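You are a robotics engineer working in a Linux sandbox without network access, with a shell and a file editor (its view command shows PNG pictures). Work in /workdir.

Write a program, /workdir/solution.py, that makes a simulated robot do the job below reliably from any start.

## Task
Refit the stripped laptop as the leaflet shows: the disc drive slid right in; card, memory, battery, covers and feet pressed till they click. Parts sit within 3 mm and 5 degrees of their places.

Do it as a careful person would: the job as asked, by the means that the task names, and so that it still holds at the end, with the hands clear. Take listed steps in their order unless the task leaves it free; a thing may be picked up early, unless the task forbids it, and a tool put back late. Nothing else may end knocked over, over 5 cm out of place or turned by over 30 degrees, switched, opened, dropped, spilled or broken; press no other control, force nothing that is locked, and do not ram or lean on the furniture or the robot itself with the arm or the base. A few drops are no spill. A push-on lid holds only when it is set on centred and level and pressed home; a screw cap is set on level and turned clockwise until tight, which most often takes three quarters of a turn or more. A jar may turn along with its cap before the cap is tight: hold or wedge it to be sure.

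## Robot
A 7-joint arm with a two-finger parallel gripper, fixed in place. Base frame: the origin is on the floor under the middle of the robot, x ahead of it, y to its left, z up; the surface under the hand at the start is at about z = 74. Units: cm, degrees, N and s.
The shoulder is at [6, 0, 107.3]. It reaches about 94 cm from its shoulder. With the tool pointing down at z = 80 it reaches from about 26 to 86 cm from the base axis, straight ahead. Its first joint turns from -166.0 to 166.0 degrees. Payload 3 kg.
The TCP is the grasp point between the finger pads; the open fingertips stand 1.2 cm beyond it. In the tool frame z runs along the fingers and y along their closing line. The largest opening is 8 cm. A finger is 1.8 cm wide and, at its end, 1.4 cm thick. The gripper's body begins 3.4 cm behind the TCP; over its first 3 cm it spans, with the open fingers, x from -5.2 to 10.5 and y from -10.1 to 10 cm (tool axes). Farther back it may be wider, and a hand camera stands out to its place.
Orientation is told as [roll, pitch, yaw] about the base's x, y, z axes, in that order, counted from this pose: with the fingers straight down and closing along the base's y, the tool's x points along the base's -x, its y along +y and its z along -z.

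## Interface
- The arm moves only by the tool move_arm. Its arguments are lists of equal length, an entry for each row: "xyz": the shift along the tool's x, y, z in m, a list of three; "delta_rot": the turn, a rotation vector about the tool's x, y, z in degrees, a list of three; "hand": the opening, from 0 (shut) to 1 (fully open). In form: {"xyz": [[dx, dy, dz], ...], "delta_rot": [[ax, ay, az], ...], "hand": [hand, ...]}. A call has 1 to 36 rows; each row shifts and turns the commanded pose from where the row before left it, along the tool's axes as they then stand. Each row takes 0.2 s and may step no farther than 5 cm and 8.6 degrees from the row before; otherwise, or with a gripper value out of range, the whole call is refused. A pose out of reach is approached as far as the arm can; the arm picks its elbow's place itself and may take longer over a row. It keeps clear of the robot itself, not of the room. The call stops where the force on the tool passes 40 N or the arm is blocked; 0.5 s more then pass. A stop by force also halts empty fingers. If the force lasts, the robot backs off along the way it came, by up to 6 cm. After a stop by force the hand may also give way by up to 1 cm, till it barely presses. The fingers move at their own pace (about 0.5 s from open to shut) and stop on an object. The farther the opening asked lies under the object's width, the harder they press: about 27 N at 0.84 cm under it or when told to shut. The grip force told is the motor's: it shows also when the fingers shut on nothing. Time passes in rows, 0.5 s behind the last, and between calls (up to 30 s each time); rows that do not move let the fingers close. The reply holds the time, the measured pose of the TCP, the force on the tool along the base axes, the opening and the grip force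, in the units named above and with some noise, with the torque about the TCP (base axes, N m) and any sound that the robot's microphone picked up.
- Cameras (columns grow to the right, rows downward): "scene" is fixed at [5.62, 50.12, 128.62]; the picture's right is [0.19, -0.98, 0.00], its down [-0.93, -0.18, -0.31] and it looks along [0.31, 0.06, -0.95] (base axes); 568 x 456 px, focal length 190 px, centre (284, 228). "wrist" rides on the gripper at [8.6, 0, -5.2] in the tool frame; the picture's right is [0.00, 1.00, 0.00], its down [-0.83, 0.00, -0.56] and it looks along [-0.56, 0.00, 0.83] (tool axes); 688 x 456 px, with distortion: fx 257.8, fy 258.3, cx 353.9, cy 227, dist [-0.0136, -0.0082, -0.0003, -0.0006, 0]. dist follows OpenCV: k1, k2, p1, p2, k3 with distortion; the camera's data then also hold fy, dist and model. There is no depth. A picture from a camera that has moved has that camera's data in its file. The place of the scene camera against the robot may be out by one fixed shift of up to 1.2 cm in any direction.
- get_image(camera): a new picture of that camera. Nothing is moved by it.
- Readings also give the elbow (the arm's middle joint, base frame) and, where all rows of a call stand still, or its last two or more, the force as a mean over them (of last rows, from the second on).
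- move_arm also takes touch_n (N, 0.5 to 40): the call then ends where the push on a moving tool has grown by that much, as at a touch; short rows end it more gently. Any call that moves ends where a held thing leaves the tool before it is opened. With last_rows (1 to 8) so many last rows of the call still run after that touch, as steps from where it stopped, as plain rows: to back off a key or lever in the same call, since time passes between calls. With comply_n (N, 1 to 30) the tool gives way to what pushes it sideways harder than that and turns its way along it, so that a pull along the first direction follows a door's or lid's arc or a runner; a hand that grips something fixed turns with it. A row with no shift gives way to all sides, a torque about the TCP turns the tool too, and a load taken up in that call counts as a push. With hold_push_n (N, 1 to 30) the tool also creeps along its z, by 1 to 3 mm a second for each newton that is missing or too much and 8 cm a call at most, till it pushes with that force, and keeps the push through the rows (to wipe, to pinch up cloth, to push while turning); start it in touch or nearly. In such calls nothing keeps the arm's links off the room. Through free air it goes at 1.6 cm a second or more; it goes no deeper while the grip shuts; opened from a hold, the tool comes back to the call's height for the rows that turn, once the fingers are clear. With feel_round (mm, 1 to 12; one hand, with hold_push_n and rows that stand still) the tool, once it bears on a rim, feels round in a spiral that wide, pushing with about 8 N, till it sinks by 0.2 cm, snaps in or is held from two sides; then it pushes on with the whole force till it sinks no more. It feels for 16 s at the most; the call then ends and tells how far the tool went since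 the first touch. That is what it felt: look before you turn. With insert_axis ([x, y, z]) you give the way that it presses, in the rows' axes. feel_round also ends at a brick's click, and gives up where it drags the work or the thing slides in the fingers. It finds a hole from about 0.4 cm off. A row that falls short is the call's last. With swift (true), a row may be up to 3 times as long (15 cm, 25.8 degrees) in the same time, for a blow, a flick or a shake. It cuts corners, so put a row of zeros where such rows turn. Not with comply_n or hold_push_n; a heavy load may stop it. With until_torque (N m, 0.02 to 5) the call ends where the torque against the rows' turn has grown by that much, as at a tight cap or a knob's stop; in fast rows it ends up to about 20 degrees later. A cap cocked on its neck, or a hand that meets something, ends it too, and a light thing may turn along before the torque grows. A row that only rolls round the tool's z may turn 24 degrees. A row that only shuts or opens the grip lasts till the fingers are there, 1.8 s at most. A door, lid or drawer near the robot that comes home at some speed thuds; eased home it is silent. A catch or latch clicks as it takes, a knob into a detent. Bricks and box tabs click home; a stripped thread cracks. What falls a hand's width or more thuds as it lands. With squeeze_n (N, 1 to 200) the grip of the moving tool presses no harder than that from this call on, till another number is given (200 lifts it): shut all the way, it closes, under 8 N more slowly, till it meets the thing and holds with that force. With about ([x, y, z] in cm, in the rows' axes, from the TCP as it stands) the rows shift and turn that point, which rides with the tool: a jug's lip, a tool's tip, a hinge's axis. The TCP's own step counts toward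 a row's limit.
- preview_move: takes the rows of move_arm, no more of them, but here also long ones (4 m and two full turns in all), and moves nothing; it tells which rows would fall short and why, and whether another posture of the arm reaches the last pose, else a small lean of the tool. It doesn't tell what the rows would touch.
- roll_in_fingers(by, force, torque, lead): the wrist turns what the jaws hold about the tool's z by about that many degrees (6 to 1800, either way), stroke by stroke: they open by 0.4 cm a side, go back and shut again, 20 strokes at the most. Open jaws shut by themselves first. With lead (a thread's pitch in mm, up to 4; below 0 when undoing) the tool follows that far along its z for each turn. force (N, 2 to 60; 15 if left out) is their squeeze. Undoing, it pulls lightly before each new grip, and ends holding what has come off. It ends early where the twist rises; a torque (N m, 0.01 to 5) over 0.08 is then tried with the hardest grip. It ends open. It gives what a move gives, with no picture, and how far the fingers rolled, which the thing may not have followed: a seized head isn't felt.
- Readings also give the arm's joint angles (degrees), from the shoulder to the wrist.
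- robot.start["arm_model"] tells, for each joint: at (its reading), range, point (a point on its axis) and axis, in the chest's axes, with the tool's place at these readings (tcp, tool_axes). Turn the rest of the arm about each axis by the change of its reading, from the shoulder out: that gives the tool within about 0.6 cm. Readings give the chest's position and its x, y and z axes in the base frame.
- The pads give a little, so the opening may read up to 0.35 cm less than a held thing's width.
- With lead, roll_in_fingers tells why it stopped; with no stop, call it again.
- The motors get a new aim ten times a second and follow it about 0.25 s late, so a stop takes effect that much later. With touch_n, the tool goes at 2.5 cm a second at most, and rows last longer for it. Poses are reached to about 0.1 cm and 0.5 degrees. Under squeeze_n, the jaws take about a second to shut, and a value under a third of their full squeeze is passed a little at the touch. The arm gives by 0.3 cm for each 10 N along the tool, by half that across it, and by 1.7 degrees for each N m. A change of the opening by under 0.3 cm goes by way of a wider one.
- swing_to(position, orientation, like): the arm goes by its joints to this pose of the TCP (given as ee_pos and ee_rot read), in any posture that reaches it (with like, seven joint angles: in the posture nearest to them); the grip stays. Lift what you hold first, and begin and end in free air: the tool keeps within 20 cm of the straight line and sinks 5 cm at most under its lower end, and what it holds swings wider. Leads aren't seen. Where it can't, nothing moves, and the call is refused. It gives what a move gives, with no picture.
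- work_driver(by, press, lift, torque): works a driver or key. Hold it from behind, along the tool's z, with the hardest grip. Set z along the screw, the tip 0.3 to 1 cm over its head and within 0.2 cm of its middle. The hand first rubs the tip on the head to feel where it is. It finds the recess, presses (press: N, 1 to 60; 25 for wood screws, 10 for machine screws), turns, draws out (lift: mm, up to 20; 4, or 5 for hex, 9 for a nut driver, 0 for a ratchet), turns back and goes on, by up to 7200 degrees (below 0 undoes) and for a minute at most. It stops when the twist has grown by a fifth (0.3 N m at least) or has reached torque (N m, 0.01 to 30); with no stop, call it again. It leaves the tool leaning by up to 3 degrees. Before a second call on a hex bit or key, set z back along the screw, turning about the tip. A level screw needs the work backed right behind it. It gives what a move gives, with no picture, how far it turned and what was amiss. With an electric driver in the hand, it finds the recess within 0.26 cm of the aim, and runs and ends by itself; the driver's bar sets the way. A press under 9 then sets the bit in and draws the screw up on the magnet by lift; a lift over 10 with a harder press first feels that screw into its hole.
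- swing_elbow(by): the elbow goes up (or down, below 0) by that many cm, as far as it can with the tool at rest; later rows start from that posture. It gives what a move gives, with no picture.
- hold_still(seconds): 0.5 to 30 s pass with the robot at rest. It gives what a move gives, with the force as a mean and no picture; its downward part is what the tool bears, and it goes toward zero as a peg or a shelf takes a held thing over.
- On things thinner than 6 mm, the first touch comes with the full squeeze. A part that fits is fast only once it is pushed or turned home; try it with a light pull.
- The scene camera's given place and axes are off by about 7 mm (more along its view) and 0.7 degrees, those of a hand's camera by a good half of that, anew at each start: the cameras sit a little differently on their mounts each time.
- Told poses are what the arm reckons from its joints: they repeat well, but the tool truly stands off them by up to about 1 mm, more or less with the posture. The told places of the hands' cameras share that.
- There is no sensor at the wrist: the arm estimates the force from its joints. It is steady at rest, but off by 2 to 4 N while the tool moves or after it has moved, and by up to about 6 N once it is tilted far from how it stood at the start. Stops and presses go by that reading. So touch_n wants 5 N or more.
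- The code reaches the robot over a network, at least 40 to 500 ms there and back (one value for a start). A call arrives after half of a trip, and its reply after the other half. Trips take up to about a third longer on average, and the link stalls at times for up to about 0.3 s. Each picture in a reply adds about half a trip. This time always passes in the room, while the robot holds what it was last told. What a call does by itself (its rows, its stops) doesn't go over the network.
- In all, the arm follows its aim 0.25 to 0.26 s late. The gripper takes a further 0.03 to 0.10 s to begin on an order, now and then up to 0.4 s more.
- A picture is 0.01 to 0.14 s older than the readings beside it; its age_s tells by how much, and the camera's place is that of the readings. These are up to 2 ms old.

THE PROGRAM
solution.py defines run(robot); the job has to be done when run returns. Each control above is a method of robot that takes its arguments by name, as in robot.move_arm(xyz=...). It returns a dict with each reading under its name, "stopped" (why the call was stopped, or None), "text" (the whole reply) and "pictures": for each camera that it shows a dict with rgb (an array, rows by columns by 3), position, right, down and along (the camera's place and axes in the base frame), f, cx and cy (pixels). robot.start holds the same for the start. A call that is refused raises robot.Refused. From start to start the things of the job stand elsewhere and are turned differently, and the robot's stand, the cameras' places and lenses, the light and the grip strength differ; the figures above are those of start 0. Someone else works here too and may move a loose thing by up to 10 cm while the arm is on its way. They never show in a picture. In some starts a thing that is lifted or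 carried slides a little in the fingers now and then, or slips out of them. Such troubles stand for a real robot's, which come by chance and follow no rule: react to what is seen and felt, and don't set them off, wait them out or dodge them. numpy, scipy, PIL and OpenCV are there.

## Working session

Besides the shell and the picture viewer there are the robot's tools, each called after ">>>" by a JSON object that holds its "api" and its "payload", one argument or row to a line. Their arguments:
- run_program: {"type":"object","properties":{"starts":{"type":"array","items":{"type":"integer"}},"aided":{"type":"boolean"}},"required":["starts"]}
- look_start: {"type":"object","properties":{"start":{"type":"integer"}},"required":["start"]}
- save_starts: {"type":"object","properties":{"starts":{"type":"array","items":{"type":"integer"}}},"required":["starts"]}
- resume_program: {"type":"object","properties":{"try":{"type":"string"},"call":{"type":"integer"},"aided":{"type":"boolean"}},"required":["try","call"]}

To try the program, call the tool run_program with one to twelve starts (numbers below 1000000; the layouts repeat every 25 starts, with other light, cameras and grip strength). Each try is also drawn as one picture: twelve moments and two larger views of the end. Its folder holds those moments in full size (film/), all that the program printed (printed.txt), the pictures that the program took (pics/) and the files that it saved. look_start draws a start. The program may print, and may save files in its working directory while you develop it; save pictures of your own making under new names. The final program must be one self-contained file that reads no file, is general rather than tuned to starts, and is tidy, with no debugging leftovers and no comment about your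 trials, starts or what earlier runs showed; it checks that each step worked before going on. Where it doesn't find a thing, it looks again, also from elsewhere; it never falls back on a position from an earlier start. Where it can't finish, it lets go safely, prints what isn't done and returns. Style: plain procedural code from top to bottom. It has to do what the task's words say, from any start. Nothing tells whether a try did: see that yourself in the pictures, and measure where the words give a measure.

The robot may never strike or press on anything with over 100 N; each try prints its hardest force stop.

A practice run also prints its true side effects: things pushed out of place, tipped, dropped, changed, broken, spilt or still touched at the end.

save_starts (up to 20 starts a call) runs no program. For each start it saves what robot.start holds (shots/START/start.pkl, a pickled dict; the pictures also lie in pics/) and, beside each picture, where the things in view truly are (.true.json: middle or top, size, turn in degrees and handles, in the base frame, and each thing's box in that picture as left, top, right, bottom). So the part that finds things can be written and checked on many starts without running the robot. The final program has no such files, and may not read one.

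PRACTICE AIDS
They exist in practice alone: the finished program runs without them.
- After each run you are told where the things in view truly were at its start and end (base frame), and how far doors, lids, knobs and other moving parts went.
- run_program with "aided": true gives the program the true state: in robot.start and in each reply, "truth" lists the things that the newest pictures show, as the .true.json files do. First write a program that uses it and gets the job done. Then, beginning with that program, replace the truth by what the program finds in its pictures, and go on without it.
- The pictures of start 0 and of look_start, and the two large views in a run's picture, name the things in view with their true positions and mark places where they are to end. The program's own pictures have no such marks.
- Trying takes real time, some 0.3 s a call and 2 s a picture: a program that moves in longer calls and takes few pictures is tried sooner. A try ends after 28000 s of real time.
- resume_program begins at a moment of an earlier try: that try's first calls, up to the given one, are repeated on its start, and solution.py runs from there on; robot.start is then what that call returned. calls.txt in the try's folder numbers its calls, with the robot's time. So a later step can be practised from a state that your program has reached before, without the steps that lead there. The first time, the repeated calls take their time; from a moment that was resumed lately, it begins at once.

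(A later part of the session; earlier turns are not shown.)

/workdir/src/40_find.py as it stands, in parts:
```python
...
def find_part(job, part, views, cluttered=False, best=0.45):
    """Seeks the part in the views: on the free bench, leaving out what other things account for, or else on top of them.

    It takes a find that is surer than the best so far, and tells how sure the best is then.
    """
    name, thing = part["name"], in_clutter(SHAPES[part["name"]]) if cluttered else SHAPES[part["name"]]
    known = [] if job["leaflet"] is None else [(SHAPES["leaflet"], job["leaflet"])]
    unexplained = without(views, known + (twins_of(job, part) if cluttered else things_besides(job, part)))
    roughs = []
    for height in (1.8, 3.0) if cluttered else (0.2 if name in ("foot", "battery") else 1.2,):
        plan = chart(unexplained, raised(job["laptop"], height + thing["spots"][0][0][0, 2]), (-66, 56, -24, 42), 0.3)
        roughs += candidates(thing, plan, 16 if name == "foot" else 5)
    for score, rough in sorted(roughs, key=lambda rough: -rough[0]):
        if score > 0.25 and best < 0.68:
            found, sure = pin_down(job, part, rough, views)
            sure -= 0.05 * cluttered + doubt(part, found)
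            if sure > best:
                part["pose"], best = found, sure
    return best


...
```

```bash
cd /workdir && cat src/60_place.py src/70_drive.py src/90_run.py; cat dev/dbg.py
```

```text
# ---------------------------------------------------------------- fitting

def seating(job, part):
    """The tool's pose that seats the held part, and the height over it at which the fingers can let go, if any."""
    grasp = inverse(job["hold"])
    return seat_of(job, part) @ grasp, release_height(job, part, grasp, width(job), 0.25)


def line_up(job, part):
    """Looks at the held part and the laptop together, and gives the seating that follows from that."""
    for followed in (False, True):
        view = look(job)
        if not track_held(job, part, view):
            break
        if track_laptop(job, [view], False) > 0.55 or followed:
            return seating(job, part)
        if not (follow_laptop(job) and holding(job) and travel(job, seating(job, part)[0])):
            break
    return None, None


def put_in(job, part):
    """Lowers the held part into its seat, feeling round if it catches, and lets go; tells whether it got that far."""
    goal, lift = seating(job, part)
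    if lift is None or not travel(job, goal):
        return False
    goal, lift = line_up(job, part)
    for x, y in ((0, 0), (0, 0), (0.12, 0), (-0.12, 0), (0, 0.1), (0, -0.1), (0.25, 0), (-0.25, 0), (0, 0)):
        if lift is not None:
            hover = raised(goal, max(entry_height(part), lift + 0.2) + 0.1)
            move(job, hover, step=0.5, rest=1, touch_n=8 if job["aim"][2, 3] > hover[2, 3] else 40)
            goal, lift = line_up(job, part)
        if lift is None:
            return False
        part["placed"], goal = True, pose(pose(yaw=yaw_of(goal @ FLIP))[:3, :2] @ [x, y]) @ goal
        beyond = 0.28 if part["name"] in CLICKS and not lift else 0.0
        left = ease_in(job, goal, DOWN, max(entry_height(part), lift + 0.2), lift - beyond, give=0.25)
        if part["clicked"] or left < max(lift + 0.14, entry_height(part) - 0.7) or not holding(job):
            break
    let_go(job)
    part["pose"] = seat_of(job, part)
    return True


def inspect(job, part):
    """How far the part is off its seat, in two close views: three shifts and three turns, or None if it isn't there."""
    views = [look_at(job, middle_of(part["name"], seat_of(job, part)), side) for side in (-50, 50)]
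    track_laptop(job, views)
    thing, seat = in_clutter(SHAPES[part["name"]]), seat_of(job, part)
    size = np.ptp(thing["points"], axis=0)
    guesses = [seat @ pose([0, 0, z]) @ turn(np.degrees([x / size[1], y / size[0], 0])) for z, x, y in
               ((0, 0, 0), (0.3, 0, 0), (0.6, 0, 0), (0.2, 0.4, 0), (0.2, -0.4, 0), (0.2, 0, 0.4), (0.2, 0, -0.4))]
    fits = [refit(job, part, T, views, [0.2, 0.2, 0.2, 4, 4, 3]) for T in guesses + [pin_down(job, part, seat, views)[0]]]
    colours = likeness(thing, np.array([T for T, _ in fits]), views)
    found, support = fits[np.argmax([support for _, support in fits] + colours)]
    if support < 0.35:
        return None
    part["pose"] = found
    return gap(np.eye(4), inverse(seat) @ found)


def press(job, part, give):
    """Presses on the part's middle with the shut fingers; till it clicks, they rub it toward its seat and round it.

    A battery that lies right down without a click has missed its catch, and is drawn back to where it can be gripped.
    """
    top = SHAPES[part["name"]]["solids"][:2, 1, 2].max() + 0.03
    tools = [seat_of(job, part) @ hand_at([0, 0, top + TIP], GRIPS[part["name"]][0][3] + flip) for flip in (0, 180)]
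    tool = max(tools, key=lambda tool: ease_of(job, tool))
    off = gap(seat_of(job, part), part["pose"])[:3]
    rub = [(0, 1.1)] if part["name"] == "battery" and off[2] < 0.2 else [(0, 0), *circle(0, 0, 0.25)[::4], (0, 0)]
    if travel(job, tool) and move(job, rest=2, opening=0):
        ease_in(job, pose(off * [1, 1, 0]) @ tool, DOWN, max(0.0, off[2]) + 0.5, -give, give)
        for shift in rub:
            if not part["clicked"]:
                depth = tool[2, 3] - job["tool"][2, 3] + min(give, 0.5)
                move(job, pose(job["laptop"][:3, :2] @ shift) @ raised(tool, -depth), step=0.1)
        move(job, job["tool"], raised(job["tool"], 2.5), step=0.5)


def secure(job, part):
    """Checks that the part sits right and has clicked if it is to, pressing it where it lies in its seat but isn't home."""
    for give in (0.45, 0.7, None) if part["name"] in CLICKS else (0.15, 0.2, None):
        if part["clicked"]:
            return True
        off = inspect(job, part)
        if off is None or length(off[:2]) > 0.5 or length(off[3:5]) > 18 or abs(off[5]) > 6:
            return False
        if part["name"] not in CLICKS and off[2] < 0.13 and length(off[:2]) < 0.2 and length(off[3:]) < 2.5:
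            return True
        if part["name"] == "foot" and give != 0.45 and off[2] < 0.12:
            part["pose"] = part["pose"] @ FOOT_ROLLS[2]
            return False
        if give:
            press(job, part, give)
    return False


def park_battery(job, part):
    """Lays the battery into its open bay a little behind its seat, to be taken by its top edges and pressed home."""
    seat = part["seat"]
    part["seat"] = pose([0, 0.9, 0]) @ seat
    for _ in range(TRIES):
        if pick_up(job, part) and put_in(job, part):
            break
        if holding(job):
            set_aside(job, part)
    part.update(seat=seat, placed=False)


def fit_part(job, part):
    """Fetches the part, sets it into its seat and secures it; starts afresh from wherever it lies if that fails."""
    if part["name"] == "battery" and not part["placed"]:
        park_battery(job, part)
    if part["placed"] and secure(job, part):
        return True
    for _ in range(TRIES):
        if pick_up(job, part) and put_in(job, part) and secure(job, part):
            return True
        if holding(job):
            set_aside(job, part)
    return False


# ---------------------------------------------------------------- the disc drive

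def drag(job, part, point, path):
    """Presses the open fingertips on the drive at this point of its top and slides it through the level poses of the path."""
    start, things = part["pose"], things_besides(job, part)
    height = job["laptop"][2, 3] + BEFORE_BAY[2] if tilt_of(start) > 3 else start[2, 3]
    levels = [pose([*T[:2, 3], height], yaw_of(T)) for T in [start] + path]
    best, best_ease = None, 0.0
    for yaw in range(0, 360, 30):
        touch = pose([*point, 1.28], yaw) @ turn([0, 3, 0]) @ hand_at([-0.7, 0, TIP], 0)
        tools = [T @ touch for T in levels[:-1:1 + len(levels) // 8] + levels[-1:]]
        if all(hand_clear(job, tool, 8, 8.6, things) for tool in tools):
            ease = posture(job, *way_down(job, tools[0], CRUISE), *tools)[1] / (1 + abs(touch[:2, 1] @ point))
            if ease > best_ease:
                best, best_ease, hold = tools, ease, inverse(touch)
    if best is None or not travel(job, *best) or not move(job, rest=1, opening=8):
        return False
    ease_in(job, best[0], DOWN, 0.3, -0.45, give=0.3)
    way = [raised(T @ inverse(hold), job["tool"][2, 3] - best[0][2, 3] - 0.42) for T in levels]
    for _ in range(3):
        if move(job, *way, step=0.45):
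            break
        way = way[np.argmin([length(gap(job["tool"], tool)) for tool in way]):]
    part["pose"] = job["tool"] @ hold
    move(job, raised(job["tool"], 2), step=0.5)
    return True


def line_up_drive(job, part):
    """Slides the drive to where it has room to turn, turns it, and brings it before its bay.

    It turns while it slides round in small loops, for its stand then hardly resists the turn.
    """
    yaw = wrap(yaw_of(part["pose"]) - yaw_of(job["laptop"]))
    clear, before = job["before bay"], job["laptop"] @ pose([-24.6, -3.8, 0])
    if tilt_of(part["pose"]) > 3:
        uphill = part["pose"][2, :2] / length(part["pose"][2, :2])
        return drag(job, part, 2.5 * uphill, [clear @ pose(yaw=yaw)])
    if abs(yaw) < 6:
        return drag(job, part, np.zeros(2), [before])
    loops = [clear @ pose([0.6 * np.cos(a / 4.5), 1.2 * np.sin(a / 4.5), 0], a) for a in np.linspace(yaw, 0, int(abs(yaw) / 3) + 2)]
    return drag(job, part, np.zeros(2), loops + [before]) or drag(job, part, np.zeros(2), loops[:len(loops) // 2])


def start_drive(job, part):
    """Slides one far corner of the drive into the bay and against its wall, and then the other."""
    corners = ((-17.3, -9.65, 3), (-16.3, -9.7, 3), (-16.2, -10.15, 3), (-16.0, -10.12, 0), (-14.8, -9.98, 0))
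    path = [job["laptop"] @ pose([x, y, 0], yaw) @ pose([-6.67, 6.38, 0]) for x, y, yaw in corners]
    return drag(job, part, np.array([-2.5, 0.0]), path)


def push_drive(job, part):
    """Pushes on the drive's front plate with the sides of the fingers; tells whether it is home then."""
    front = apply(inverse(job["laptop"]) @ part["pose"], [-6.67, 0, 0])[0]
    for yaw in (0, 180):
        first, last = (job["laptop"] @ hand_at([x, -3.6, 1.8 + TIP], yaw) for x in (front - 1.6, -18.12))
        if travel(job, first, last) and move(job, raised(first, 1.8), step=1.0, opening=1.2):
            if not move(job, first, step=0.3, touch_n=6):
                return False
            ease_in(job, last, job["laptop"][:3, 0], 0.4, -0.12, give=0.12)
            pushed = job["tool"]
            move(job, pose(-0.7 * job["laptop"][:3, 0]) @ pushed, step=0.4)
            part["pose"] = part["pose"] @ pose([apply(inverse(part["pose"]), pushed[:3, 3])[0] + 7.57, 0, 0])
            views = [look_at(job, apply(job["laptop"], [-18, -3.6, 2]), side, 8) for side in (-90, -20)]
            track_laptop(job, views)
            part["pose"], support = refit(job, part, part["pose"], views, [0.2, 0.05, 0.02, 0.1, 0.1, 0.2])
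            return support > 0.3 and length(gap(seat_of(job, part), part["pose"])[:2]) < 0.22
    return False


def fit_drive(job, part):
    """Takes the drive a step nearer home each time, going by where it is seen to lie."""
    for _ in range(TRIES):
        if not locate(job, part):
            return False
        if length((inverse(job["laptop"]) @ part["pose"])[:2, 3] - [-20, -3.6]) < 6:
            views = [look_at(job, apply(job["laptop"], [-17, -3.6, 2]), side, 10) for side in (-75, 0)]
            track_laptop(job, views)
            part["pose"] = refit(job, part, part["pose"], views, [0.2, 0.2, 0.05, 0.3, 0.3, 1])[0]
        off = gap(np.eye(4), inverse(seat_of(job, part)) @ part["pose"])
        if off[0] < -15.5 or abs(off[1]) > 1 or length(off[3:]) > 5:
            line_up_drive(job, part)
        elif off[0] < -12:
            start_drive(job, part)
        elif push_drive(job, part):
            return True
    return False


# ---------------------------------------------------------------- the job

def run(robot):
    job = begin(robot)
    if not find_laptop(job):
        print("Not done: the laptop wasn't found.")
        return
    find_parts(job)
    for _ in range(2 * len(STEPS)):
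        part = next((part for part in job["parts"] if not part["fitted"]), None)
        if part is None or not (fit_drive(job, part) if part["name"] == "drive" else fit_part(job, part)):
            break
        part["fitted"] = True
    look_at(job, job["laptop"][:3, 3], 0, 18, 20)
    missing = [part["name"] for part in job["parts"] if not part["fitted"]]
    print("Not fitted: " + ", ".join(missing) + "." if missing else "All parts are fitted.")


# ======== debug layer
import pickle,time,os,sys,traceback
np.set_printoptions(suppress=True,linewidth=220,precision=2)
_BASE=['stopped','text','time','ee_pos','ee_rot','contact_force','torque','gripper_width','gripper_force','joint angles','elbow',"joints allow a turn about the tool's z of",'chest position','chest axes','truth','pictures','mean force','stops so far','arm_model']
_D=dict(n=0,depth=0,log=None,job=None,sum=[],t0=time.time())
def _log(*a): print('  '*_D['depth']+' '.join(str(x) for x in a),file=_D['log'],flush=True)
def _rel(T):
    R=inverse(_D['job']['laptop'])@T;return np.r_[R[:3,3],gap(np.eye(4),pose(yaw=-yaw_of(R))@R)[3:5],yaw_of(R)]
def _fmt(x):
    if isinstance(x,np.ndarray) and x.shape==(4,4): return str(_rel(x if x[2,2]>-.3 else x@FLIP))
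    if isinstance(x,dict): return x.get('name','v%s'%x.get('id','') if 'image' in x else '')
    if isinstance(x,(list,tuple)): return '('+','.join(_fmt(i) for i in x[:5])+')'
    if isinstance(x,(float,np.floating)): return '%.2f'%x
    return str(x)
class _R:
    def __init__(s,r): s.r=r;s.start=r.start;s.Refused=r.Refused
    def __getattr__(s,n):
        def f(**k):
            try: r=getattr(s.r,n)(**k)
            except s.r.Refused as e: _log('REFUSED',n,str(e)[:200]);raise
            _D['n']+=1;_D['last']=r
            if 'left the tool' in str(r.get('stopped'))+r['text']: _D['sum'].append('SLIP#%d'%_D['n'])
            if 'limit at' in str(r.get('stopped')): _D['sum'].append('FORCE#%d'%_D['n'])
            if r.get('heard'): _D['sum'].append(r['heard'])
            if time.time()-_D['t0']>LIMIT: raise SystemExit('time limit')
            ex=[(a[:40],str(v)[:110]) for a,v in r.items() if a not in _BASE]+([r['stopped'][:80]] if r.get('stopped') and n!='move_arm' else [])
            if n!='get_image' and(n=='move_arm' or ex):
                L=_D['job']['laptop'];_log('#%d'%_D['n'],n[:2],'t%.0f'%r['time'],_rel(tool_of(r)@FLIP),'F',(np.array(r.get('mean force',r['contact_force']))@L[:3,:3]).round(1),'w',r['gripper_width'],*ex)
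            return r
        return f
def _wrap(name,args=True):
    g=globals()[name]
    def f(*a,**k):
        if args:_log(name,*[_fmt(x) for x in a[1:]]);_D['depth']+=1
        h0=_D['job']['hold']
        try: r=g(*a,**k)
        finally: _D['depth']-=args
        job=_D['job']
        if name=='track_held' and job['hold'] is not None and h0 is not None and (length(gap(h0,job['hold'])[:3])>.22 or length(gap(h0,job['hold'])[3:])>4): _D['sum'].append('slid#%d%s'%(_D['n'],gap(h0,job['hold'])[[0,2,4]].round(2).tolist()))
        if name=='track_held' and job['hold'] is None: _log('LOST')
        elif name=='track_held': _log('held',gap(np.eye(4),FLIP@job['hold']@pose(yaw=-yaw_of(FLIP@job['hold']))),'yaw %.1f'%yaw_of(FLIP@job['hold']),'s %.2f'%job['held support'],'at',_fmt(a[1]['pose']),_fmt(a[2]),r)
        elif name=='track_laptop': _log('laptop',job['laptop'][:3,3],'%.2f'%yaw_of(job['laptop']),'s %.2f'%_D['sup'],_fmt(a[1]),r)
        elif name=='choose_grasp': _log('grasp',None if r is None else (r[0],_fmt(a[1]['pose']@r[1]),r[3],'lift',release_height(job,a[1],r[1],r[2])))
        elif name=='pin_down': _log('pin',a[1]['name'],_fmt(r),_fmt(a[3]) if len(a[3])<4 else '')
        elif name=='ease_in': _log('ease_in',_fmt(a[1]),a[3:],'left %.2f'%r)
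        else: _log('->',name,_fmt(r))
        if name in('grip','put_in','press','set_aside','search','inspect','line_up_drive','start_drive','push_drive'): _D['sum'].append(name[:4]+('' if r is True or r is np.True_ or name in('press','set_aside') else ':'+','.join('%.2g'%round(x,2) for x in r) if isinstance(r,np.ndarray) else ':'+_fmt(r)))
        return r
    globals()[name]=f
for _n in('find_laptop','survey','search','locate','grip','set_aside','put_in','inspect','press','line_up_drive','start_drive','push_drive'):_wrap(_n)
for _n in('track_held','track_laptop','choose_grasp','pin_down','find_leaflet','refit','ease_in'):_wrap(_n,False)
_fit=fit
def fit(*a,**k):
    r=_fit(*a,**k);_D['sup']=r[1];return r
_travel=travel
def travel(job,T,*l):
    r=_travel(job,T,*l)
    _D['nt']=0 if r else _D.get('nt',0)+1
    if not r:_log('no travel',_fmt(T),job['reading']['stopped'],job['reading']['joint angles'])
    if _D['nt']>60: raise SystemExit('too many failed travels')
    return r
_look=look
def look(job):
    v=_look(job);v['id']=_D['n']
    pickle.dump(dict(view={k:x for k,x in v.items() if k not in('image','colours','blockers')},rgb=cv2.imencode('.png',np.asarray(_D['last']['pictures']['wrist']['rgb'],np.uint8))[1],width=width(job),truth=_D['last'].get('truth'),job={k:x for k,x in job.items() if k not in('robot','views','reading')}),open('v%d.pkl'%_D['n'],'wb'))
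    return v
def run(robot):
    _D['log']=open('log.txt','w');robot=_R(robot);t0=time.time()
    if RESUME:
        job=pickle.load(open(RESUME,'rb'));_D['n']=job.pop('n');job['robot']=robot;_D['job']=job
        for p,(n,s) in zip(job['parts'],STEPS): p['seat']=pose(s);p.setdefault('doubts',[])
    else:
        job=_D['job']=begin(robot)
        if not find_laptop(job): print('NO LAPTOP');return
        find_parts(job);_log('parts',*['\n   %s %s'%(p['name'],_fmt(p['pose'])) for p in job['parts']])
    for _ in range(26):
        todo=[(i,part) for i,part in enumerate(job['parts']) if not(part['fitted'] or part.get('skipped') or (ONLY and i not in ONLY))]
        if not todo: break
        i,part=todo[0]
        job['reading']={k:v for k,v in job['reading'].items() if k!='pictures'}
        pickle.dump(dict({k:x for k,x in job.items() if k!='robot'},n=_D['n']),open('job%d_%d.pkl'%(i,_D['n']),'wb'))
        _log('=====',i,part['name'],'call',_D['n']);_D['sum']=[];n0=_D['n']
        part['fitted']=fit_drive(job,part) if part['name']=='drive' else fit_part(job,part)
        part['skipped']=not part['fitted']
        if VERBOSE or not part['fitted'] or len(_D["sum"])>(7 if part["name"]=="battery" else 5) or any(w[:4] in('slid','SLIP','FORC','sear') for w in _D['sum']): print(i,part['name'],n0,'OK' if part['fitted'] else 'FAILED',*_D['sum'][:14])
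        if not part['fitted'] and not GO_ON: break
    look_at(job,job['laptop'][:3,3],0,18,20)
    print('fitted',sum(bool(p['fitted']) for p in job['parts']),'clicks',sum(p['clicked'] for p in job['parts']),'calls',_D['n'],'t',job['reading']['time'],'real %.0f'%(time.time()-t0),'L',job['laptop'][:3,3],'%.2f'%yaw_of(job['laptop']))
_run=run
def run(robot):
    try: _run(robot)
    except Exception as e: print('CRASH',repr(e),[(f.name,f.lineno) for f in traceback.extract_tb(e.__traceback__) if f.name!='f'][2:])
LIMIT=900;RESUME=None;ONLY=None;GO_ON=True;VERBOSE=True
```

```bash
cd /workdir && cat src/30_motion.py
```

```text
# ---------------------------------------------------------------- the arm

FLIP = np.diag([-1.0, 1.0, -1.0, 1.0])
TIP = 1.23  # from the TCP to the fingertips
CRUISE = 7.5  # the TCP's height over the bench on the empty hand's way
HOVER = 2.4  # how far before a grip the hand stops to look
DOWN = np.array([0.0, 0.0, -1.0])


def hand_at(position, yaw, pitch=0.0):
    """A tool pose with the fingers down and the camera looking toward yaw; pitch turns its look farther down."""
    return pose(position, yaw) @ turn([0, pitch, 0]) @ FLIP


def backed(tool, distance):
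    return tool @ pose([0, 0, -distance])


def tool_of(reading):
    T = pose(reading["ee_pos"])
    T[:3, :3] = Rotation.from_euler("xyz", reading["ee_rot"], degrees=True).as_matrix()
    return T @ FLIP


def forward(job, joints):
    """The tool's pose at these joint angles, and its Jacobian."""
    model = job["arm"]
    T, axes, points = pose(job["chest"]), [], []
    for axis, point, angle in zip(np.array(model["axis"]), model["point"], joints - np.array(model["at"])):
        axes.append(T[:3, :3] @ axis)
        points.append(apply(T, point))
        T = T @ turn(axis * angle, point)
    tool = pose(model["tcp"])
    tool[:3, :3] = np.array(model["tool_axes"]).T
    tool = T @ tool
    return tool, np.c_[np.radians(np.cross(axes, tool[:3, 3] - points)), np.array(axes) / 3].T


def bearing(job, position):
    return np.degrees(np.arctan2(position[1] - job["shoulder"][1], position[0] - job["shoulder"][0]))


def radius(job, position):
    return length((position - job["shoulder"])[:2])


def solve(job, target, joints):
    """Joint angles near the given ones that reach the pose with the same swivel of the elbow, or None."""
    low, high = job["limits"]
    for _ in range(25):
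        tool, jacobian = forward(job, joints)
        error = gap(tool, target) / [1, 1, 1, 3, 3, 3]
        if length(error) < 0.02:
            return joints
        jacobian[:, 2] = 0
        step = jacobian.T @ np.linalg.solve(jacobian @ jacobian.T + 1e-4 * np.eye(6), error)
        joints = np.clip(joints + step * min(1, 25 / np.abs(step).max()), low + 0.5, high - 0.5)
    return None


def posture(job, *targets):
    """Joint angles for the first pose from which the arm can go on through the others, and how easy that is (0 to 7).

    An easy posture has the elbow up and is well away from joint limits and singular postures.
    """
    low, high = job["limits"]
    toward, middle = bearing(job, targets[0][:3, 3]), (low[6] + high[6]) / 2
    best, best_ease = None, 0.0
    for swivel in (0, -25, 25, -55, 55, -82, 82):
        roll = middle + wrap(toward - yaw_of(targets[0] @ FLIP) + 0.5 * swivel - middle)
        path, ease = [np.array([toward - swivel, 25, swivel, 140, -0.7 * swivel, 35, roll])], 7 - abs(swivel) / 60
        for target in targets:
            path.append(solve(job, target, path[-1]) if ease > best_ease else None)
            if path[-1] is None:
                break
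            room = np.minimum(path[-1] - low, high - path[-1]) - [4, 4, 4, 0.8, 4, 4, 4]
            freedom = np.degrees(np.linalg.svd(forward(job, path[-1])[1])[1][-1])
            ease = min(ease, min(freedom, 4) + min(room.min() / 3, 3) - abs(swivel) / 60) if room.min() > 0 else 0
        else:
            if ease > best_ease:
                best, best_ease = path[1], ease
    return best, best_ease


def listen(job, reading):
    """Notes which part near the hand is heard to snap home, or to pop out again."""
    parts = [(length((seat_of(job, part) - job["tool"])[:2, 3]), part) for part in job["parts"] if part["name"] in CLICKS]
    for word in str(reading.get("heard", "")).split():
        for distance, part in sorted(parts, key=lambda pair: pair[0]):
            if ("snap" in word or "click" in word) and not part["clicked"] and part["placed"] and distance < 12:
                part["clicked"] = True
                break
            if "pop" in word and part["clicked"]:
                part.update(clicked=False, fitted=False, pose=seat_of(job, part))
                break


def note(job, reading, aim):
    """Keeps a reply and the commanded pose; tells whether the move ran to its end."""
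    whole = not reading["stopped"] and not any(key.startswith("out of reach") for key in reading)
    job["reading"], job["tool"] = reading, tool_of(reading)
    job["aim"] = aim if whole else job["tool"]
    listen(job, reading)
    return whole


def move(job, *targets, step=3.0, rest=0, opening=None, **options):
    """Takes the tool along straight lines through the targets, by step cm a row, and rests for some rows."""
    if opening is not None:
        job["opening"] = float(np.clip(opening, 0, 8))
    rows, T = [], job["aim"]
    for target in targets:
        way = gap(T, target)
        count = int(max(1, np.ceil(length(way[:3]) / step), np.ceil(length(way[3:]) / min(8, 8 * step))))
        for _ in range(count):
            rows.append((T[:3, :3].T @ way[:3] / count / 100, T[:3, :3].T @ way[3:] / count, moved(T, way / count)))
            T = rows[-1][2]
    rows += [(np.zeros(3), np.zeros(3), T)] * rest
    for first in range(0, len(rows), 36):
        shifts, turns, aims = zip(*rows[first:first + 36])
        reading = job["robot"].move_arm(xyz=np.array(shifts).tolist(), delta_rot=np.array(turns).tolist(),
                                        hand=[job["opening"] / 8] * len(aims), **options)
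        if not note(job, reading, aims[-1]):
            return False
    return True


def settle(job, target):
    """Brings the tool to the target, making up for what the arm falls short by."""
    whole = move(job, target, step=0.5, touch_n=8)
    for _ in range(3):
        error = gap(job["tool"], target)[:3]
        if not whole or length(error) > 0.5 or length(error * [1, 1, 0.7]) < 0.05:
            break
        whole = move(job, pose(0.7 * error) @ job["aim"])
    return whole


def ease_in(job, target, way, first, last=0.0, give=0.2):
    """Takes the tool along the way in short stages, from first to last cm before the target.

    It ends early at a click, or where the tool is held back so that the arm gives by so many cm (about 3 N a mm).
    It tells how far is left to the target.
    """
    whole = settle(job, pose(-way * first) @ target)
    stages = max(1, int(np.ceil((first - last) / 0.28)))
    for left in np.linspace(first, last, stages + 1)[:-1]:
        if not whole or (target - job["tool"])[:3, 3] @ way > left + give or job["reading"].get("heard"):
            break
        whole = move(job, pose(way * (first - last) / stages) @ job["aim"], step=0.15)
    return (target - job["tool"])[:3, 3] @ way


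def swing(job, target, joints):
    angles = Rotation.from_matrix((target @ FLIP)[:3, :3]).as_euler("xyz", degrees=True)
    try:
        reading = job["robot"].swing_to(position=target[:3, 3].tolist(), orientation=angles.tolist(), like=joints.tolist())
    except job["robot"].Refused:
        return False
    return note(job, reading, target)


def hops(job, first, last, depth=0):
    """Postures that lead from the first to the last so that the tool keeps near the straight line between them."""
    A, B = forward(job, first)[0], forward(job, last)[0]
    leans = [gap(np.eye(4), pose(yaw=-yaw_of(T @ FLIP)) @ T @ FLIP)[3:] for T in (A, B)]
    nearest = min(36, radius(job, A[:3, 3]), radius(job, B[:3, 3]))
    strays = False
    for share in (0.25, 0.75, 0.5):
        joints = first + share * (last - first)
        tool, position = forward(job, joints)[0], A[:3, 3] + share * (B - A)[:3, 3]
        position += pose(yaw=bearing(job, position))[:3, 0] * max(0, nearest - radius(job, position))
        wanted = pose(position, yaw_of(tool @ FLIP)) @ turn(leans[0] + share * (leans[1] - leans[0])) @ FLIP
        error = gap(wanted, tool)
        strays |= length(error[:3]) > 2.5 or error[2] < -0.4 or length(error[3:]) > 5
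    if not strays:
        return [last]
    for nearer in (0, 1.5, 4) if depth < 4 else ():
        middle = solve(job, pose(-nearer * pose(yaw=bearing(job, position))[:3, 0]) @ wanted, joints)
        if middle is not None:
            halves = hops(job, first, middle, depth + 1), hops(job, middle, last, depth + 1)
            return None if None in halves else halves[0] + halves[1]
    return None


def ranged(job, tool, near, far=np.inf):
    """The pose shifted away from the shoulder or toward it, till the wrist is between these distances from it."""
    wrist = backed(tool, 21)[:3, 3]
    return pose(pose(yaw=bearing(job, wrist))[:3, 0] * (np.clip(radius(job, wrist), near, far) - radius(job, wrist))) @ tool


def way_down(job, target, height):
    """Poses that lead down toward the target from cruising height; they keep the wrist well out from the shoulder."""
    over = raised(target, max(0.0, job["laptop"][2, 3] + height - target[2, 3]))
    if radius(job, backed(over, 21)[:3, 3]) > 33:
        return [over]
    return [ranged(job, over, 35), raised(over, -min(over[2, 3] - target[2, 3], 1.4 if job["hold"] is None else 0.0))]


def cruise(job, tool):
    """The TCP's height at which the hand, turned like this, takes what it holds safely over everything."""
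    if job["hold"] is None:
        return CRUISE
    corners = corners_of(job["held"]["name"], tool @ job["hold"]) - tool[:3, 3]
    top = max([3.2] + [corners_of(part["name"], part["seat"])[:, 2].max() for part in job["parts"] if part["fitted"]])
    return top + 1.3 + max(TIP + 0.3, np.max(0.09 * np.linalg.norm(corners[:, :2], axis=1) - corners[:, 2]))


def swings(job, start, ends):
    """The postures by which the arm swings from where it is, round the leaflet, to the first of the ends; or None."""
    stops, path = [ends], [np.array(job["reading"]["joint angles"])]
    if job["leaflet"] is not None:
        behind = pose(yaw=yaw_of(job["leaflet"]))[:3, 1]
        for T in (ends[0], start):
            depth = (T - job["leaflet"])[:3, 3] @ behind + 12
            if depth > 0:
                stops.insert(0, [pose(-behind * (depth + 1)) @ T])
    for stop in stops:
        joints = posture(job, *stop)[0]
        leg = None if joints is None else hops(job, path[-1], joints)
        if leg is None:
            return None
        path += leg
    return path[1:]


def travel(job, target, *later):
    """Takes the tool over everything on the bench to the target or over it, in a posture that suits the later poses."""
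    down = way_down(job, target, cruise(job, target))
    if posture(job, *down, target, *later)[0] is None:
        return False
    up = way_down(job, job["aim"], cruise(job, job["aim"]))[::-1]
    if length(gap(job["aim"], up[-1])) > 0.2 and not move(job, *up, step=1.5):
        return False
    path = swings(job, job["aim"], [*down, target, *later])
    if path is None and move(job, ranged(job, job["aim"], 43, 62), step=2):
        down.insert(0, ranged(job, down[0], 43, 62))
        path = swings(job, job["aim"], [*down, target, *later])
    if path is None or not all(swing(job, forward(job, joints)[0], joints) for joints in path[:-1]):
        return False
    return swing(job, down[0], path[-1]) and move(job, *down[1:], step=1.5)


def width(job):
    return job["reading"]["gripper_width"]


def force(job):
    return np.array(job["reading"].get("mean force", job["reading"]["contact_force"]))


def look(job):
    """A new view from the hand's camera, placed by the calibrated mount."""
    reading = job["robot"].get_image(camera="wrist")
    listen(job, reading)
    view = make_view(reading["pictures"]["wrist"])
    view["tool"] = view["camera"] @ inverse(job["told mount"])
    view["tool"][:3, 3] = job["tool"][:3, 3]
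    view["camera"] = view["tool"] @ job["mount"]
    view["blockers"] = [(shape(finger_pieces(width(job)), 0.1), view["tool"])]
    job["tool"] = view["tool"]
    return classify(view, white_of([view]) if job["white"] is None else job["white"])


def calibrate(job, views, laptop):
    """Fits the camera's mount and the laptop's pose together, to the edges of the laptop and of the open fingers."""
    prior = np.diag(1 / np.square([2, 2, 1, 0.05, 0.05, 5, 0.5, 0.5, 0.5, 0.6, 0.6, 0.6]))
    for reach in (5, 4, 4, 3, 3, 2, 2, 1.5, 1.5):
        normal = prior.copy()
        pull = prior @ np.r_[gap(laptop, pose(laptop[:3, 3], yaw_of(laptop))), gap(job["mount"], job["told mount"])]
        for view in views:
            fingers = dict(view["blockers"][0][0], solids=[])
            for thing, T, seen_by, share in ((SHAPES["laptop"], laptop, view, 1), (fingers, view["tool"], dict(view, blockers=[]), 0)):
                points, slopes, offsets, clarity, _ = match_edges(seen_by, thing, T, [], reach)
                axes, eye = view["tool"][:3, :3], view["camera"][:3, 3]
                rows = np.c_[share * slopes, share * np.radians(np.cross(points - T[:3, 3], slopes)),
                             -slopes @ axes, -np.radians(np.cross(points - eye, slopes)) @ axes]
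                weighted = rows.T * trust(offsets, clarity, reach) * (0.1 if share else 1)
                normal, pull = normal + weighted @ rows, pull + weighted @ offsets
        step = np.linalg.solve(normal, pull)
        laptop, job["mount"] = moved(laptop, step[:6]), moved(job["mount"], step[6:])
        for view in views:
            view["camera"] = view["tool"] @ job["mount"]
    return laptop


def mount_from_fingers(job, views):
    """A first estimate of the camera's mount: the shift that lays the open fingers' dark pads on those in the views."""
    view = dict(views[0], camera=job["told mount"])
    grey = np.log(np.mean([v["image"].mean(2) for v in views], axis=0) + 10)
    pads = views[0]["blockers"][0][0]
    outward = np.array([(0, 0, 1), (0, -1, 0), (-1.5, 0, 0), (0, 0, 1), (0, 1, 0), (-1.5, 0, 0)])[pads["lines"]]
    best = np.zeros(3)
    for spread, apart in ((1.0, 0.14), (0.25, 0.06)):
        shifts = best + np.mgrid[-1:1:21j, -1:1:21j, -1:1:21j].reshape(3, -1).T * spread
        outer, inner = (sample(grey, project(view, pads["points"] + s * outward - shifts[:, None])) for s in (apart, -apart))
        best = shifts[np.argmax((outer - inner).mean(1))]
    job["mount"] = pose(best) @ job["told mount"]
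    for view in views:
        view["camera"] = view["tool"] @ job["mount"]


def begin(robot):
    start = robot.start
    tool, chest = tool_of(start), np.array(start["chest position"])
    told = inverse(tool) @ camera_of(start["pictures"]["wrist"])
    return {"robot": robot, "reading": start, "tool": tool, "aim": tool, "opening": 8.0, "chest": chest,
            "arm": start["arm_model"], "held": None, "hold": None,
            "shoulder": chest + start["arm_model"]["point"][0], "told mount": told, "mount": told,
            "limits": np.array(start["arm_model"]["range"]).T, "white": None, "laptop": pose([0, 0, BENCH]), "leaflet": None,
            "stands": np.zeros((0, 3)),
            "parts": [{"name": name, "seat": pose(seat), "pose": None, "placed": False, "clicked": False, "fitted": False,
                       "tried": [], "doubts": []} for name, seat in STEPS]}
```

```bash
cd /workdir && sed -i 's/(-66, 56, -24, 42)/(-66, 56, -21, 42)/' src/40_find.py && dev/mkd.sh "LIMIT=3000;GO_ON=False;VERBOSE=False" && cat src/10_shapes.py
```

```text
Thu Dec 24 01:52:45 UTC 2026
# ---------------------------------------------------------------- shapes

COLOURS = ("dark", "print", "light", "metal", "green", "gold", "copper", "blue", "grey", "colourless")


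def rectangle(x0, x1, y0, y1):
    return [(x0, y0), (x1, y0), (x1, y1), (x0, y1)]


def circle(x, y, radius):
    return [(x + radius * np.cos(a), y + radius * np.sin(a)) for a in np.arange(20) * np.pi / 10]


def line(*points):
    return [("edge", a, b) for a, b in zip(points, points[1:])]


def outline(corners, z):
    return line(*[(x, y, z) for x, y in corners + corners[:1]])


def paint(corners, z, colour):
    return [("face", corners, z, colour)] if colour else []


def patch(corners, z, colour):
    return outline(corners, z) + paint(corners, z, colour)


def solid(x0, x1, y0, y1, z0, z1):
    return [("solid", (min(x0, x1), min(y0, y1), z0), (max(x0, x1), max(y0, y1), z1))]


def box(x0, x1, y0, y1, z0, z1, colour):
    corners = rectangle(x0, x1, y0, y1)
    uprights = [("edge", (x, y, z0), (x, y, z1)) for x, y in corners if z1 - z0 > 0.7]
    return solid(x0, x1, y0, y1, z0, z1) + patch(corners, z1, colour) + outline(corners, z0) + uprights


def colour_spots(faces):
    """Groups of spots, round a thing and then on each of its colours as seen from above: points, colour and weight."""
    corners = np.concatenate([face[0] for face in faces])
    rim = float(np.clip(0.12 * np.ptp(corners, axis=0).min(), 0.6, 2.0))
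    low, scale = corners.min(0) - 2 * rim, 12 / rim
    labels = np.zeros(((corners.max(0) + 2 * rim - low) * scale).astype(int)[::-1], np.uint8)
    for number, face in enumerate(faces):
        cv2.fillPoly(labels, [np.round((face[0] - low) * scale).astype(np.int32)], number + 1)
    even = cv2.morphologyEx(labels, cv2.MORPH_GRADIENT, np.ones((3, 3))) == 0
    colours = np.array([-1] + [COLOURS.index(face[2]) for face in faces])[labels]
    heights = np.array([faces[0][1]] + [face[1] for face in faces])[labels]
    groups = []
    for colour in np.unique(colours):
        y, x = np.nonzero(even & (colours == colour) & (cv2.dilate(labels, np.ones((25, 25))) > 0))
        points = np.c_[low + np.c_[x, y] / scale, heights[y, x]]
        groups.append((np.random.default_rng(0).permutation(points)[:int(np.clip(len(x) ** 0.5, 10, 48))], colour, len(x) ** 0.3))
    total = sum(weight for _, _, weight in groups[1:])
    return [(groups[0][0], COLOURS.index(faces[0][2]), 0.7)] + [(p, c, weight / total) for p, c, weight in groups[1:]]


def shape(pieces, spacing=0.2):
    """Points along a thing's edges, the boxes that make its bulk, and spots of its colours."""
    points, tangents, lines = [], [], []
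    for number, (_, a, b) in enumerate(p for p in pieces if p[0] == "edge"):
        along = np.subtract(b, a)
        count = max(1, int(min(length(along) / spacing, 8 + length(along) / spacing / 3)))
        points += [a + along * (i + 1) / (count + 1) for i in range(count)]
        tangents += [along / length(along)] * count
        lines += [number] * count
    faces = [p[1:] for p in pieces if p[0] == "face"]
    return {"points": np.array(points).reshape(-1, 3), "tangents": np.array(tangents).reshape(-1, 3),
            "lines": np.array(lines, int), "spots": colour_spots(faces) if faces else None,
            "solids": np.array([p[1:] for p in pieces if p[0] == "solid"], float).reshape(-1, 2, 3)}


def laptop_pieces():
    top, ledge = 3.2, 2.95
    pieces = paint(rectangle(-16.7, 16.7, -11.4, 11.4), top, "dark") + solid(-16.66, 16.66, -11.38, 11.38, 0, 1.38)
    pieces += line((-16.67, -10.4, top), (-16.67, 10.4, top)) + line((16.67, -10.4, top), (16.67, 10.4, top))
    pieces += line((-15.7, -11.38, top), (15.7, -11.38, top)) + line((-10.2, 11.38, 1.38), (10.2, 11.38, 1.38))
    pieces += solid(-16.66, -2.9, -11.38, 5.2, 1, top) + solid(16.1, 16.66, -11.38, 5.2, 1, top)
    pieces += line(*[(-16.67, y, z) for y, z in ((-10.05, 1.47), (-10.05, 2.85), (2.85, 2.85), (2.85, 1.47), (-10.05, 1.47))])
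    pieces += solid(-2.9, 16.1, -11.1, 4.9, 1, 1.7) + solid(-1.26, 2.86, -0.85, 3.25, 1, 1.96) + solid(4.65, 7.95, -2, 1.4, 1, 2.2)
    pieces += solid(-2.9, -2.6, -11.1, 4.9, 1, ledge) + solid(15.8, 16.1, -11.1, 4.9, 1, ledge)
    for y0, y1, inner0, inner1 in ((-11.38, -11.1, -11.38, -10.8), (-2.9, -2.5, -3.2, -2.2), (4.9, 5.2, 4.6, 5.2)):
        pieces += solid(-2.9, 16.1, y0, y1, 1, top) + solid(-2.9, 16.1, inner0, inner1, 1, ledge)
    for s in (-1, 1):
        rim = [(15.7, 11.38), (10.25, 11.38), (10.25, 6.62), (2.2, 6.62), (2.2, 5.2), (0, 5.2)]
        pieces += line(*[(s * x, y, top) for x, y in rim])
        pieces += solid(s * 10.25, s * 16.66, 5.2, 11.38, 1, top) + solid(s * 2.2, s * 10.25, 5.2, 6.62, 1, top)
        pieces += outline(rectangle(s * 12.27, s * 14.73, 8.07, 9.53), top)
    for y0, y1 in ((-11.1, -2.9), (-2.5, 4.9)):
        pieces += outline(rectangle(-2.9, 16.1, y0, y1), top)
        pieces += patch(rectangle(-2.6, 15.8, y0 + 0.3, y1 - 0.3), ledge, "blue")
    pieces += patch(rectangle(-13.12, -7.3, -8.71, -6.47), 3.24, "light")
    pieces += patch(rectangle(-1.26, 2.86, -0.85, 3.25), 2.23, "light")
    pieces += patch(rectangle(5.2, 7.4, -1.5, 0.9), 2.2, "dark") + line((4.6, 1.47, 2.46), (8.0, 1.47, 2.46))
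    for s in (-1, 1):
        pieces += solid(0.8 + s * 1.8, 0.8 + s * 2.06, -0.85, 3.25, 1.7, 2.23)
        pieces += solid(4.6, 8.0, s * 1.57 - 0.3, s * 1.77 - 0.3, 1.7, 2.46)
        for t in (-1, 1):
            pieces += solid(0.8 + s * 1.1, 0.8 + s * 2.06, 1.2 + t * 1.8, 1.2 + t * 2.05, 1.7, 2.23)
            pieces += solid(6.3 + s * 1.42, 6.3 + s * 1.65, t * 1.05 - 0.3, t * 1.57 - 0.3, 1.7, 2.55)
    for x in (0.6, 5.2):
        pieces += patch(rectangle(x - 1.0, x + 1.3, -10.0, -4.0), 2.31, "dark") + solid(x - 1.8, x + 1.8, -10.5, -3.5, 1, 2.3)
        pieces += line((x - 1.33, -10, 2.32), (x - 1.33, -4, 2.32)) + line((x - 1.8, -8.7, 2.3), (x - 1.8, -5.3, 2.3))
        pieces += solid(x - 1.8, x + 1.8, -10.68, -10.45, 1.7, 2.75) + solid(x - 1.8, x + 1.8, -3.55, -3.32, 1.7, 2.75)
    pieces += patch(rectangle(8.4, 14.8, -9.3, -4.7), 2.06, "dark") + solid(7.42, 7.62, -9.9, -4.1, 1.7, 2.55)
    return pieces


def leaflet_pieces():
    """The leaflet's lowest row of pictures, in the plane of its sheet."""
    pieces = paint(rectangle(-21, 21, 0, 9.4), 0, "dark") + patch(rectangle(-21, 21, 0, 9.4), 0, "light")
    pieces += outline(rectangle(-20.1, -12.1, 0.85, 9.4), 0) + outline(rectangle(4.2, 20.2, 0.85, 9.4), 0)
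    pieces += patch([(-18.2, 1.6), (-12.6, 3.2), (-14, 6.5), (-19.7, 4.9)], 0, "metal")
    pieces += patch([(-7.3, 1.2), (1.5, 3.8), (-0.7, 8.7), (-9.5, 6.2)], 0, "dark")
    return pieces + patch(rectangle(7.2, 17.3, 1.3, 8.0), 0, "dark") + solid(-21.5, 21.5, -1, 12, -0.1, 0)


def memory_pieces():
    pieces = box(-1.5, 1.5, -3.38, 3.38, 0, 0.26, "green") + paint(rectangle(-1.5, -1.18, -3.23, 3.23), 0.27, "gold")
    pieces += line((-1.18, -3.2, 0.27), (-1.18, 3.2, 0.27))
    for x in (-0.53, 0.76):
        for y in (-2.4, -0.9, 0.9, 2.4):
            pieces += patch(rectangle(x - 0.46, x + 0.46, y - 0.62, y + 0.61), 0.31, "dark")
    return pieces


def pipe_pieces():
    tube = [(1.5, -0.45), (2.35, -0.45), (4.4, 2.15), (8.3, 2.15), (8.3, 3.05), (3.95, 3.05), (1.9, 0.45), (1.5, 0.45)]
    pieces = box(-2.85, 2.85, -1.79, 1.79, 0.56, 0.75, "copper") + solid(-1.5, 1.5, -1.75, 1.75, 0.55, 1.12)
    pieces += line(*[(x, y, 1.12) for x, y in [(1.5, 1.75), (-1.5, 1.75), (-1.5, -1.75), (1.5, -1.75)] + tube[:4]])
    pieces += line(*[(x, y, 1.12) for x, y in tube[4:] + [(1.5, 1.75)]]) + paint(tube, 1.12, "copper")
    pieces += line((4.4, 2.15, 0.88), (8.3, 2.15, 0.88)) + line((4.4, 3.05, 0.88), (8.3, 3.05, 0.88))
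    pieces += solid(4.0, 8.3, 2.15, 3.05, 0.88, 1.12) + box(8.32, 13.08, 2.1, 3.08, 0.02, 1.15, "copper")
    return pieces + outline(circle(-2.35, 1.2, 0.27)[::2], 0.75) + outline(circle(2.35, -1.2, 0.27)[::2], 0.75)


def cover_pieces(half, vented):
    pieces = box(-9.45, 9.45, -half, half, 0, 0.2, "dark") + solid(-2.3, 2.3, -0.62, 0.62, 0.2, 1.05)
    pieces += outline(rectangle(-2.35, 2.35, -0.65, 0.65), 1.05)
    for s in (-1, 1):
        if vented:
            for y0, y1 in ((-2.5, -0.3), (0.3, 2.5)):
                pieces += paint(rectangle(s * 3.4, s * 8.6, y0, y1), 0.22, "print")
                for x in np.arange(3.5, 8.6, 2.5):
                    pieces += outline(rectangle(s * x - 0.11, s * x + 0.11, y0, y1), 0.24)
        else:
            pieces += paint(rectangle(s * 4.0, s * 8.0, -0.32, 0.32), 0.22, "print")
            pieces += line((s * 7.4, 0.34, 0.22), (s * 3.96, 0.34, 0.22), (s * 3.96, -0.34, 0.22), (s * 7.4, -0.34, 0.22))
    return pieces


def finger_pieces(opening):
    """The fingers in the tool frame: the edges of their pads that face the camera, and their bulk."""
    pieces = solid(-3.2, 2.2, -10, 10, -6, -3.9)
    for s in (-1, 1):
        y = opening / 2
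        pieces += line((0.9, s * (y + 0.3), 0.94), (0.9, s * (y + 0.85), 0.94))
        pieces += line((0.9, s * (y + 0.94), 0.75), (0.9, s * (y + 0.94), -0.55))
        pieces += line((-0.9, s * (y + 0.35), -0.57), (-0.9, s * (y + 0.8), -0.57))
        pieces += solid(-0.95, 0.95, s * (y - 0.05), s * (y + 1.5), -0.75, 1.27)
        pieces += solid(-1.1, 1.1, s * (y + 0.7), s * (y + 2.8), -3.6, -0.6)
        pieces += solid(-1.1, 1.1, s * y, s * (y + 2.8), -3.6, -2.6)
    return pieces


PIECES = {
    "laptop": laptop_pieces(),
    "leaflet": leaflet_pieces(),
    "processor": box(-1.75, 1.75, -1.75, 1.75, 0, 0.31, "green")
    + patch(rectangle(-0.9, 0.9, -0.6, 0.6), 0.35, "colourless")
    + patch([(-1.65, -1.65), (-0.79, -1.65), (-1.65, -0.79)], 0.33, "gold"),
    "fan": box(-2.36, 2.36, -2.36, 2.36, 0.05, 0.92, "dark") + paint(circle(0, 0, 1.9), 0.92, "print")
    + patch(circle(0, 0, 0.92), 1.02, "light"),
    "heat pipe": pipe_pieces(),
    "card": box(-1.35, 1.35, -1.5, 1.5, 0, 0.3, "green") + patch(rectangle(-1.1, 1.1, -0.78, 1.22), 0.32, "light")
    + paint(rectangle(-1.2, 1.2, -1.5, -1.2), 0.31, "gold") + line((-1.2, -1.2, 0.31), (1.2, -1.2, 0.31)),
    "memory": memory_pieces(),
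    "disk": box(-3.89, 3.89, -2.69, 2.69, 0.04, 0.78, "metal") + patch(rectangle(-3.25, 2.35, -2.1, 2.1), 0.8, "light")
    + paint(rectangle(-2.9, 2.0, -1.8, 1.8), 0.8, "metal") + paint(rectangle(3.4, 3.9, -1.9, 1.9), 0.8, "dark")
    + line((3.9, -1.9, 0.8), (3.4, -1.9, 0.8), (3.4, 1.9, 0.8), (3.9, 1.9, 0.8)),
    "drive": box(-6.08, 6.67, -6.38, 6.38, 0.02, 1.27, "metal") + box(-6.67, -6.1, -6.58, 6.58, 0, 1.4, "dark")
    + patch(rectangle(-2.6, 3.2, -3.92, 3.92), 1.3, "light") + paint(rectangle(-2.4, 2.8, -3.6, 3.6), 1.3, "metal")
    + patch(rectangle(0.44, 1.66, -3.58, 3.58), 1.3, "gold"),
    "vented cover": cover_pieces(3.65, True),
    "plain cover": cover_pieces(4.05, False),
    "battery": box(-10.15, 10.15, -2.3, 2.3, 0.05, 1.83, "dark") + paint(rectangle(-7.2, 0, -1.2, 1.4), 1.85, "print")
    + patch(rectangle(3.8, 6.2, -2.4, -1.5), 1.88, "light") + outline(rectangle(-7.18, -0.33, -1.3, -0.52), 1.88),
    "foot": paint(rectangle(-1.55, 1.55, -1.15, 1.15), 0.8, "grey") + box(-1.145, 1.145, -0.645, 0.645, 0.055, 1.545, None),
}
SHAPES = {name: shape(pieces) for name, pieces in PIECES.items()}

# The leaflet's steps: each part, and where its frame belongs in the laptop's.
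STEPS = [("processor", (0.8, 1.2, 1.96)), ("fan", (11.4, 0.4, 1.7)), ("heat pipe", (0.8, 1.2, 1.7)),
         ("card", (6.3, -0.3, 2.2)), ("memory", (5.2, -7, 2.3)), ("memory", (0.6, -7, 2.3)),
         ("disk", (11.6, -7, 2.06)), ("drive", (-10.5, -3.6, 1.47)),
         ("vented cover", (6.6, 1.2, 2.97)), ("plain cover", (6.6, -7, 2.97)), ("battery", (0, 9.02, 1.38)),
         ("foot", (13.5, 8.8, 2.72)), ("foot", (-13.5, 8.8, 2.72))]

# Where a part can be gripped, best first: x, y, height of the fingertips for a full grip, yaw of the hand, width there.
GRIPS = {
    "processor": [(0, 0, -0.47, 0, 3.5), (0, 0, -0.47, 90, 3.5)],
    "fan": [(0, 0, 0.12, 90, 4.8), (0, 0, 0.12, 0, 4.8)],
    "heat pipe": [(0.3, 0, 0.33, 0, 3.6), (0, -1.0, 0, 90, 5.7), (9.4, 2.6, 0.2, 0, 1.0), (12, 2.6, 0.2, 0, 1.0)],
    "card": [(0, 0, -0.46, 90, 2.7), (0, 0, -0.46, 0, 3.0)],
    "memory": [(0, 0, -0.48, 90, 3.0), (0, 0, -0.48, 0, 6.76)],
    "disk": [(0, 0, 0.05, 0, 5.4), (0, 0, 0.05, 90, 7.75)],
    "vented cover": [(0, 0, 0.27, 0, 1.4), (0, 0, 0.27, 90, 4.8)],
    "plain cover": [(0, 0, 0.27, 0, 1.4), (0, 0, 0.27, 90, 4.8)],
    "battery": [(0, 0, 0.93, 0, 4.75)],
    "foot": [(0, 0, 0.62, 0, 1.4), (0, 0, 0.62, 90, 2.4), (0, 0, 0.62, 45, 2.65), (0, 0, 0.62, -45, 2.65)],
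}

# How far along its edges a part can also be gripped off its middle.
LEEWAY = {"processor": 1.3, "fan": 1.5, "card": 1.0, "memory": 1.4, "disk": 2.8, "battery": 2.0}

# The parts that click home.
CLICKS = ("card", "memory", "vented cover", "plain cover", "battery", "foot")

# A foot looks alike after each quarter turn about its length; on its side it feels wider, upside down it doesn't click.
FOOT_ROLLS = [turn([angle, 0, 0], [0, 0, 0.8]) for angle in (0, 90, 180, 270)]

# A place before the drive's bay, on the stand that leads to it, with room for the drive to turn.
BEFORE_BAY = (-27.3, -9.0, 1.5)

# The turn about its upright that leaves a part looking and fitting the same.
TURNS = {"fan": 90, "vented cover": 180, "plain cover": 180, "foot": 180}
```

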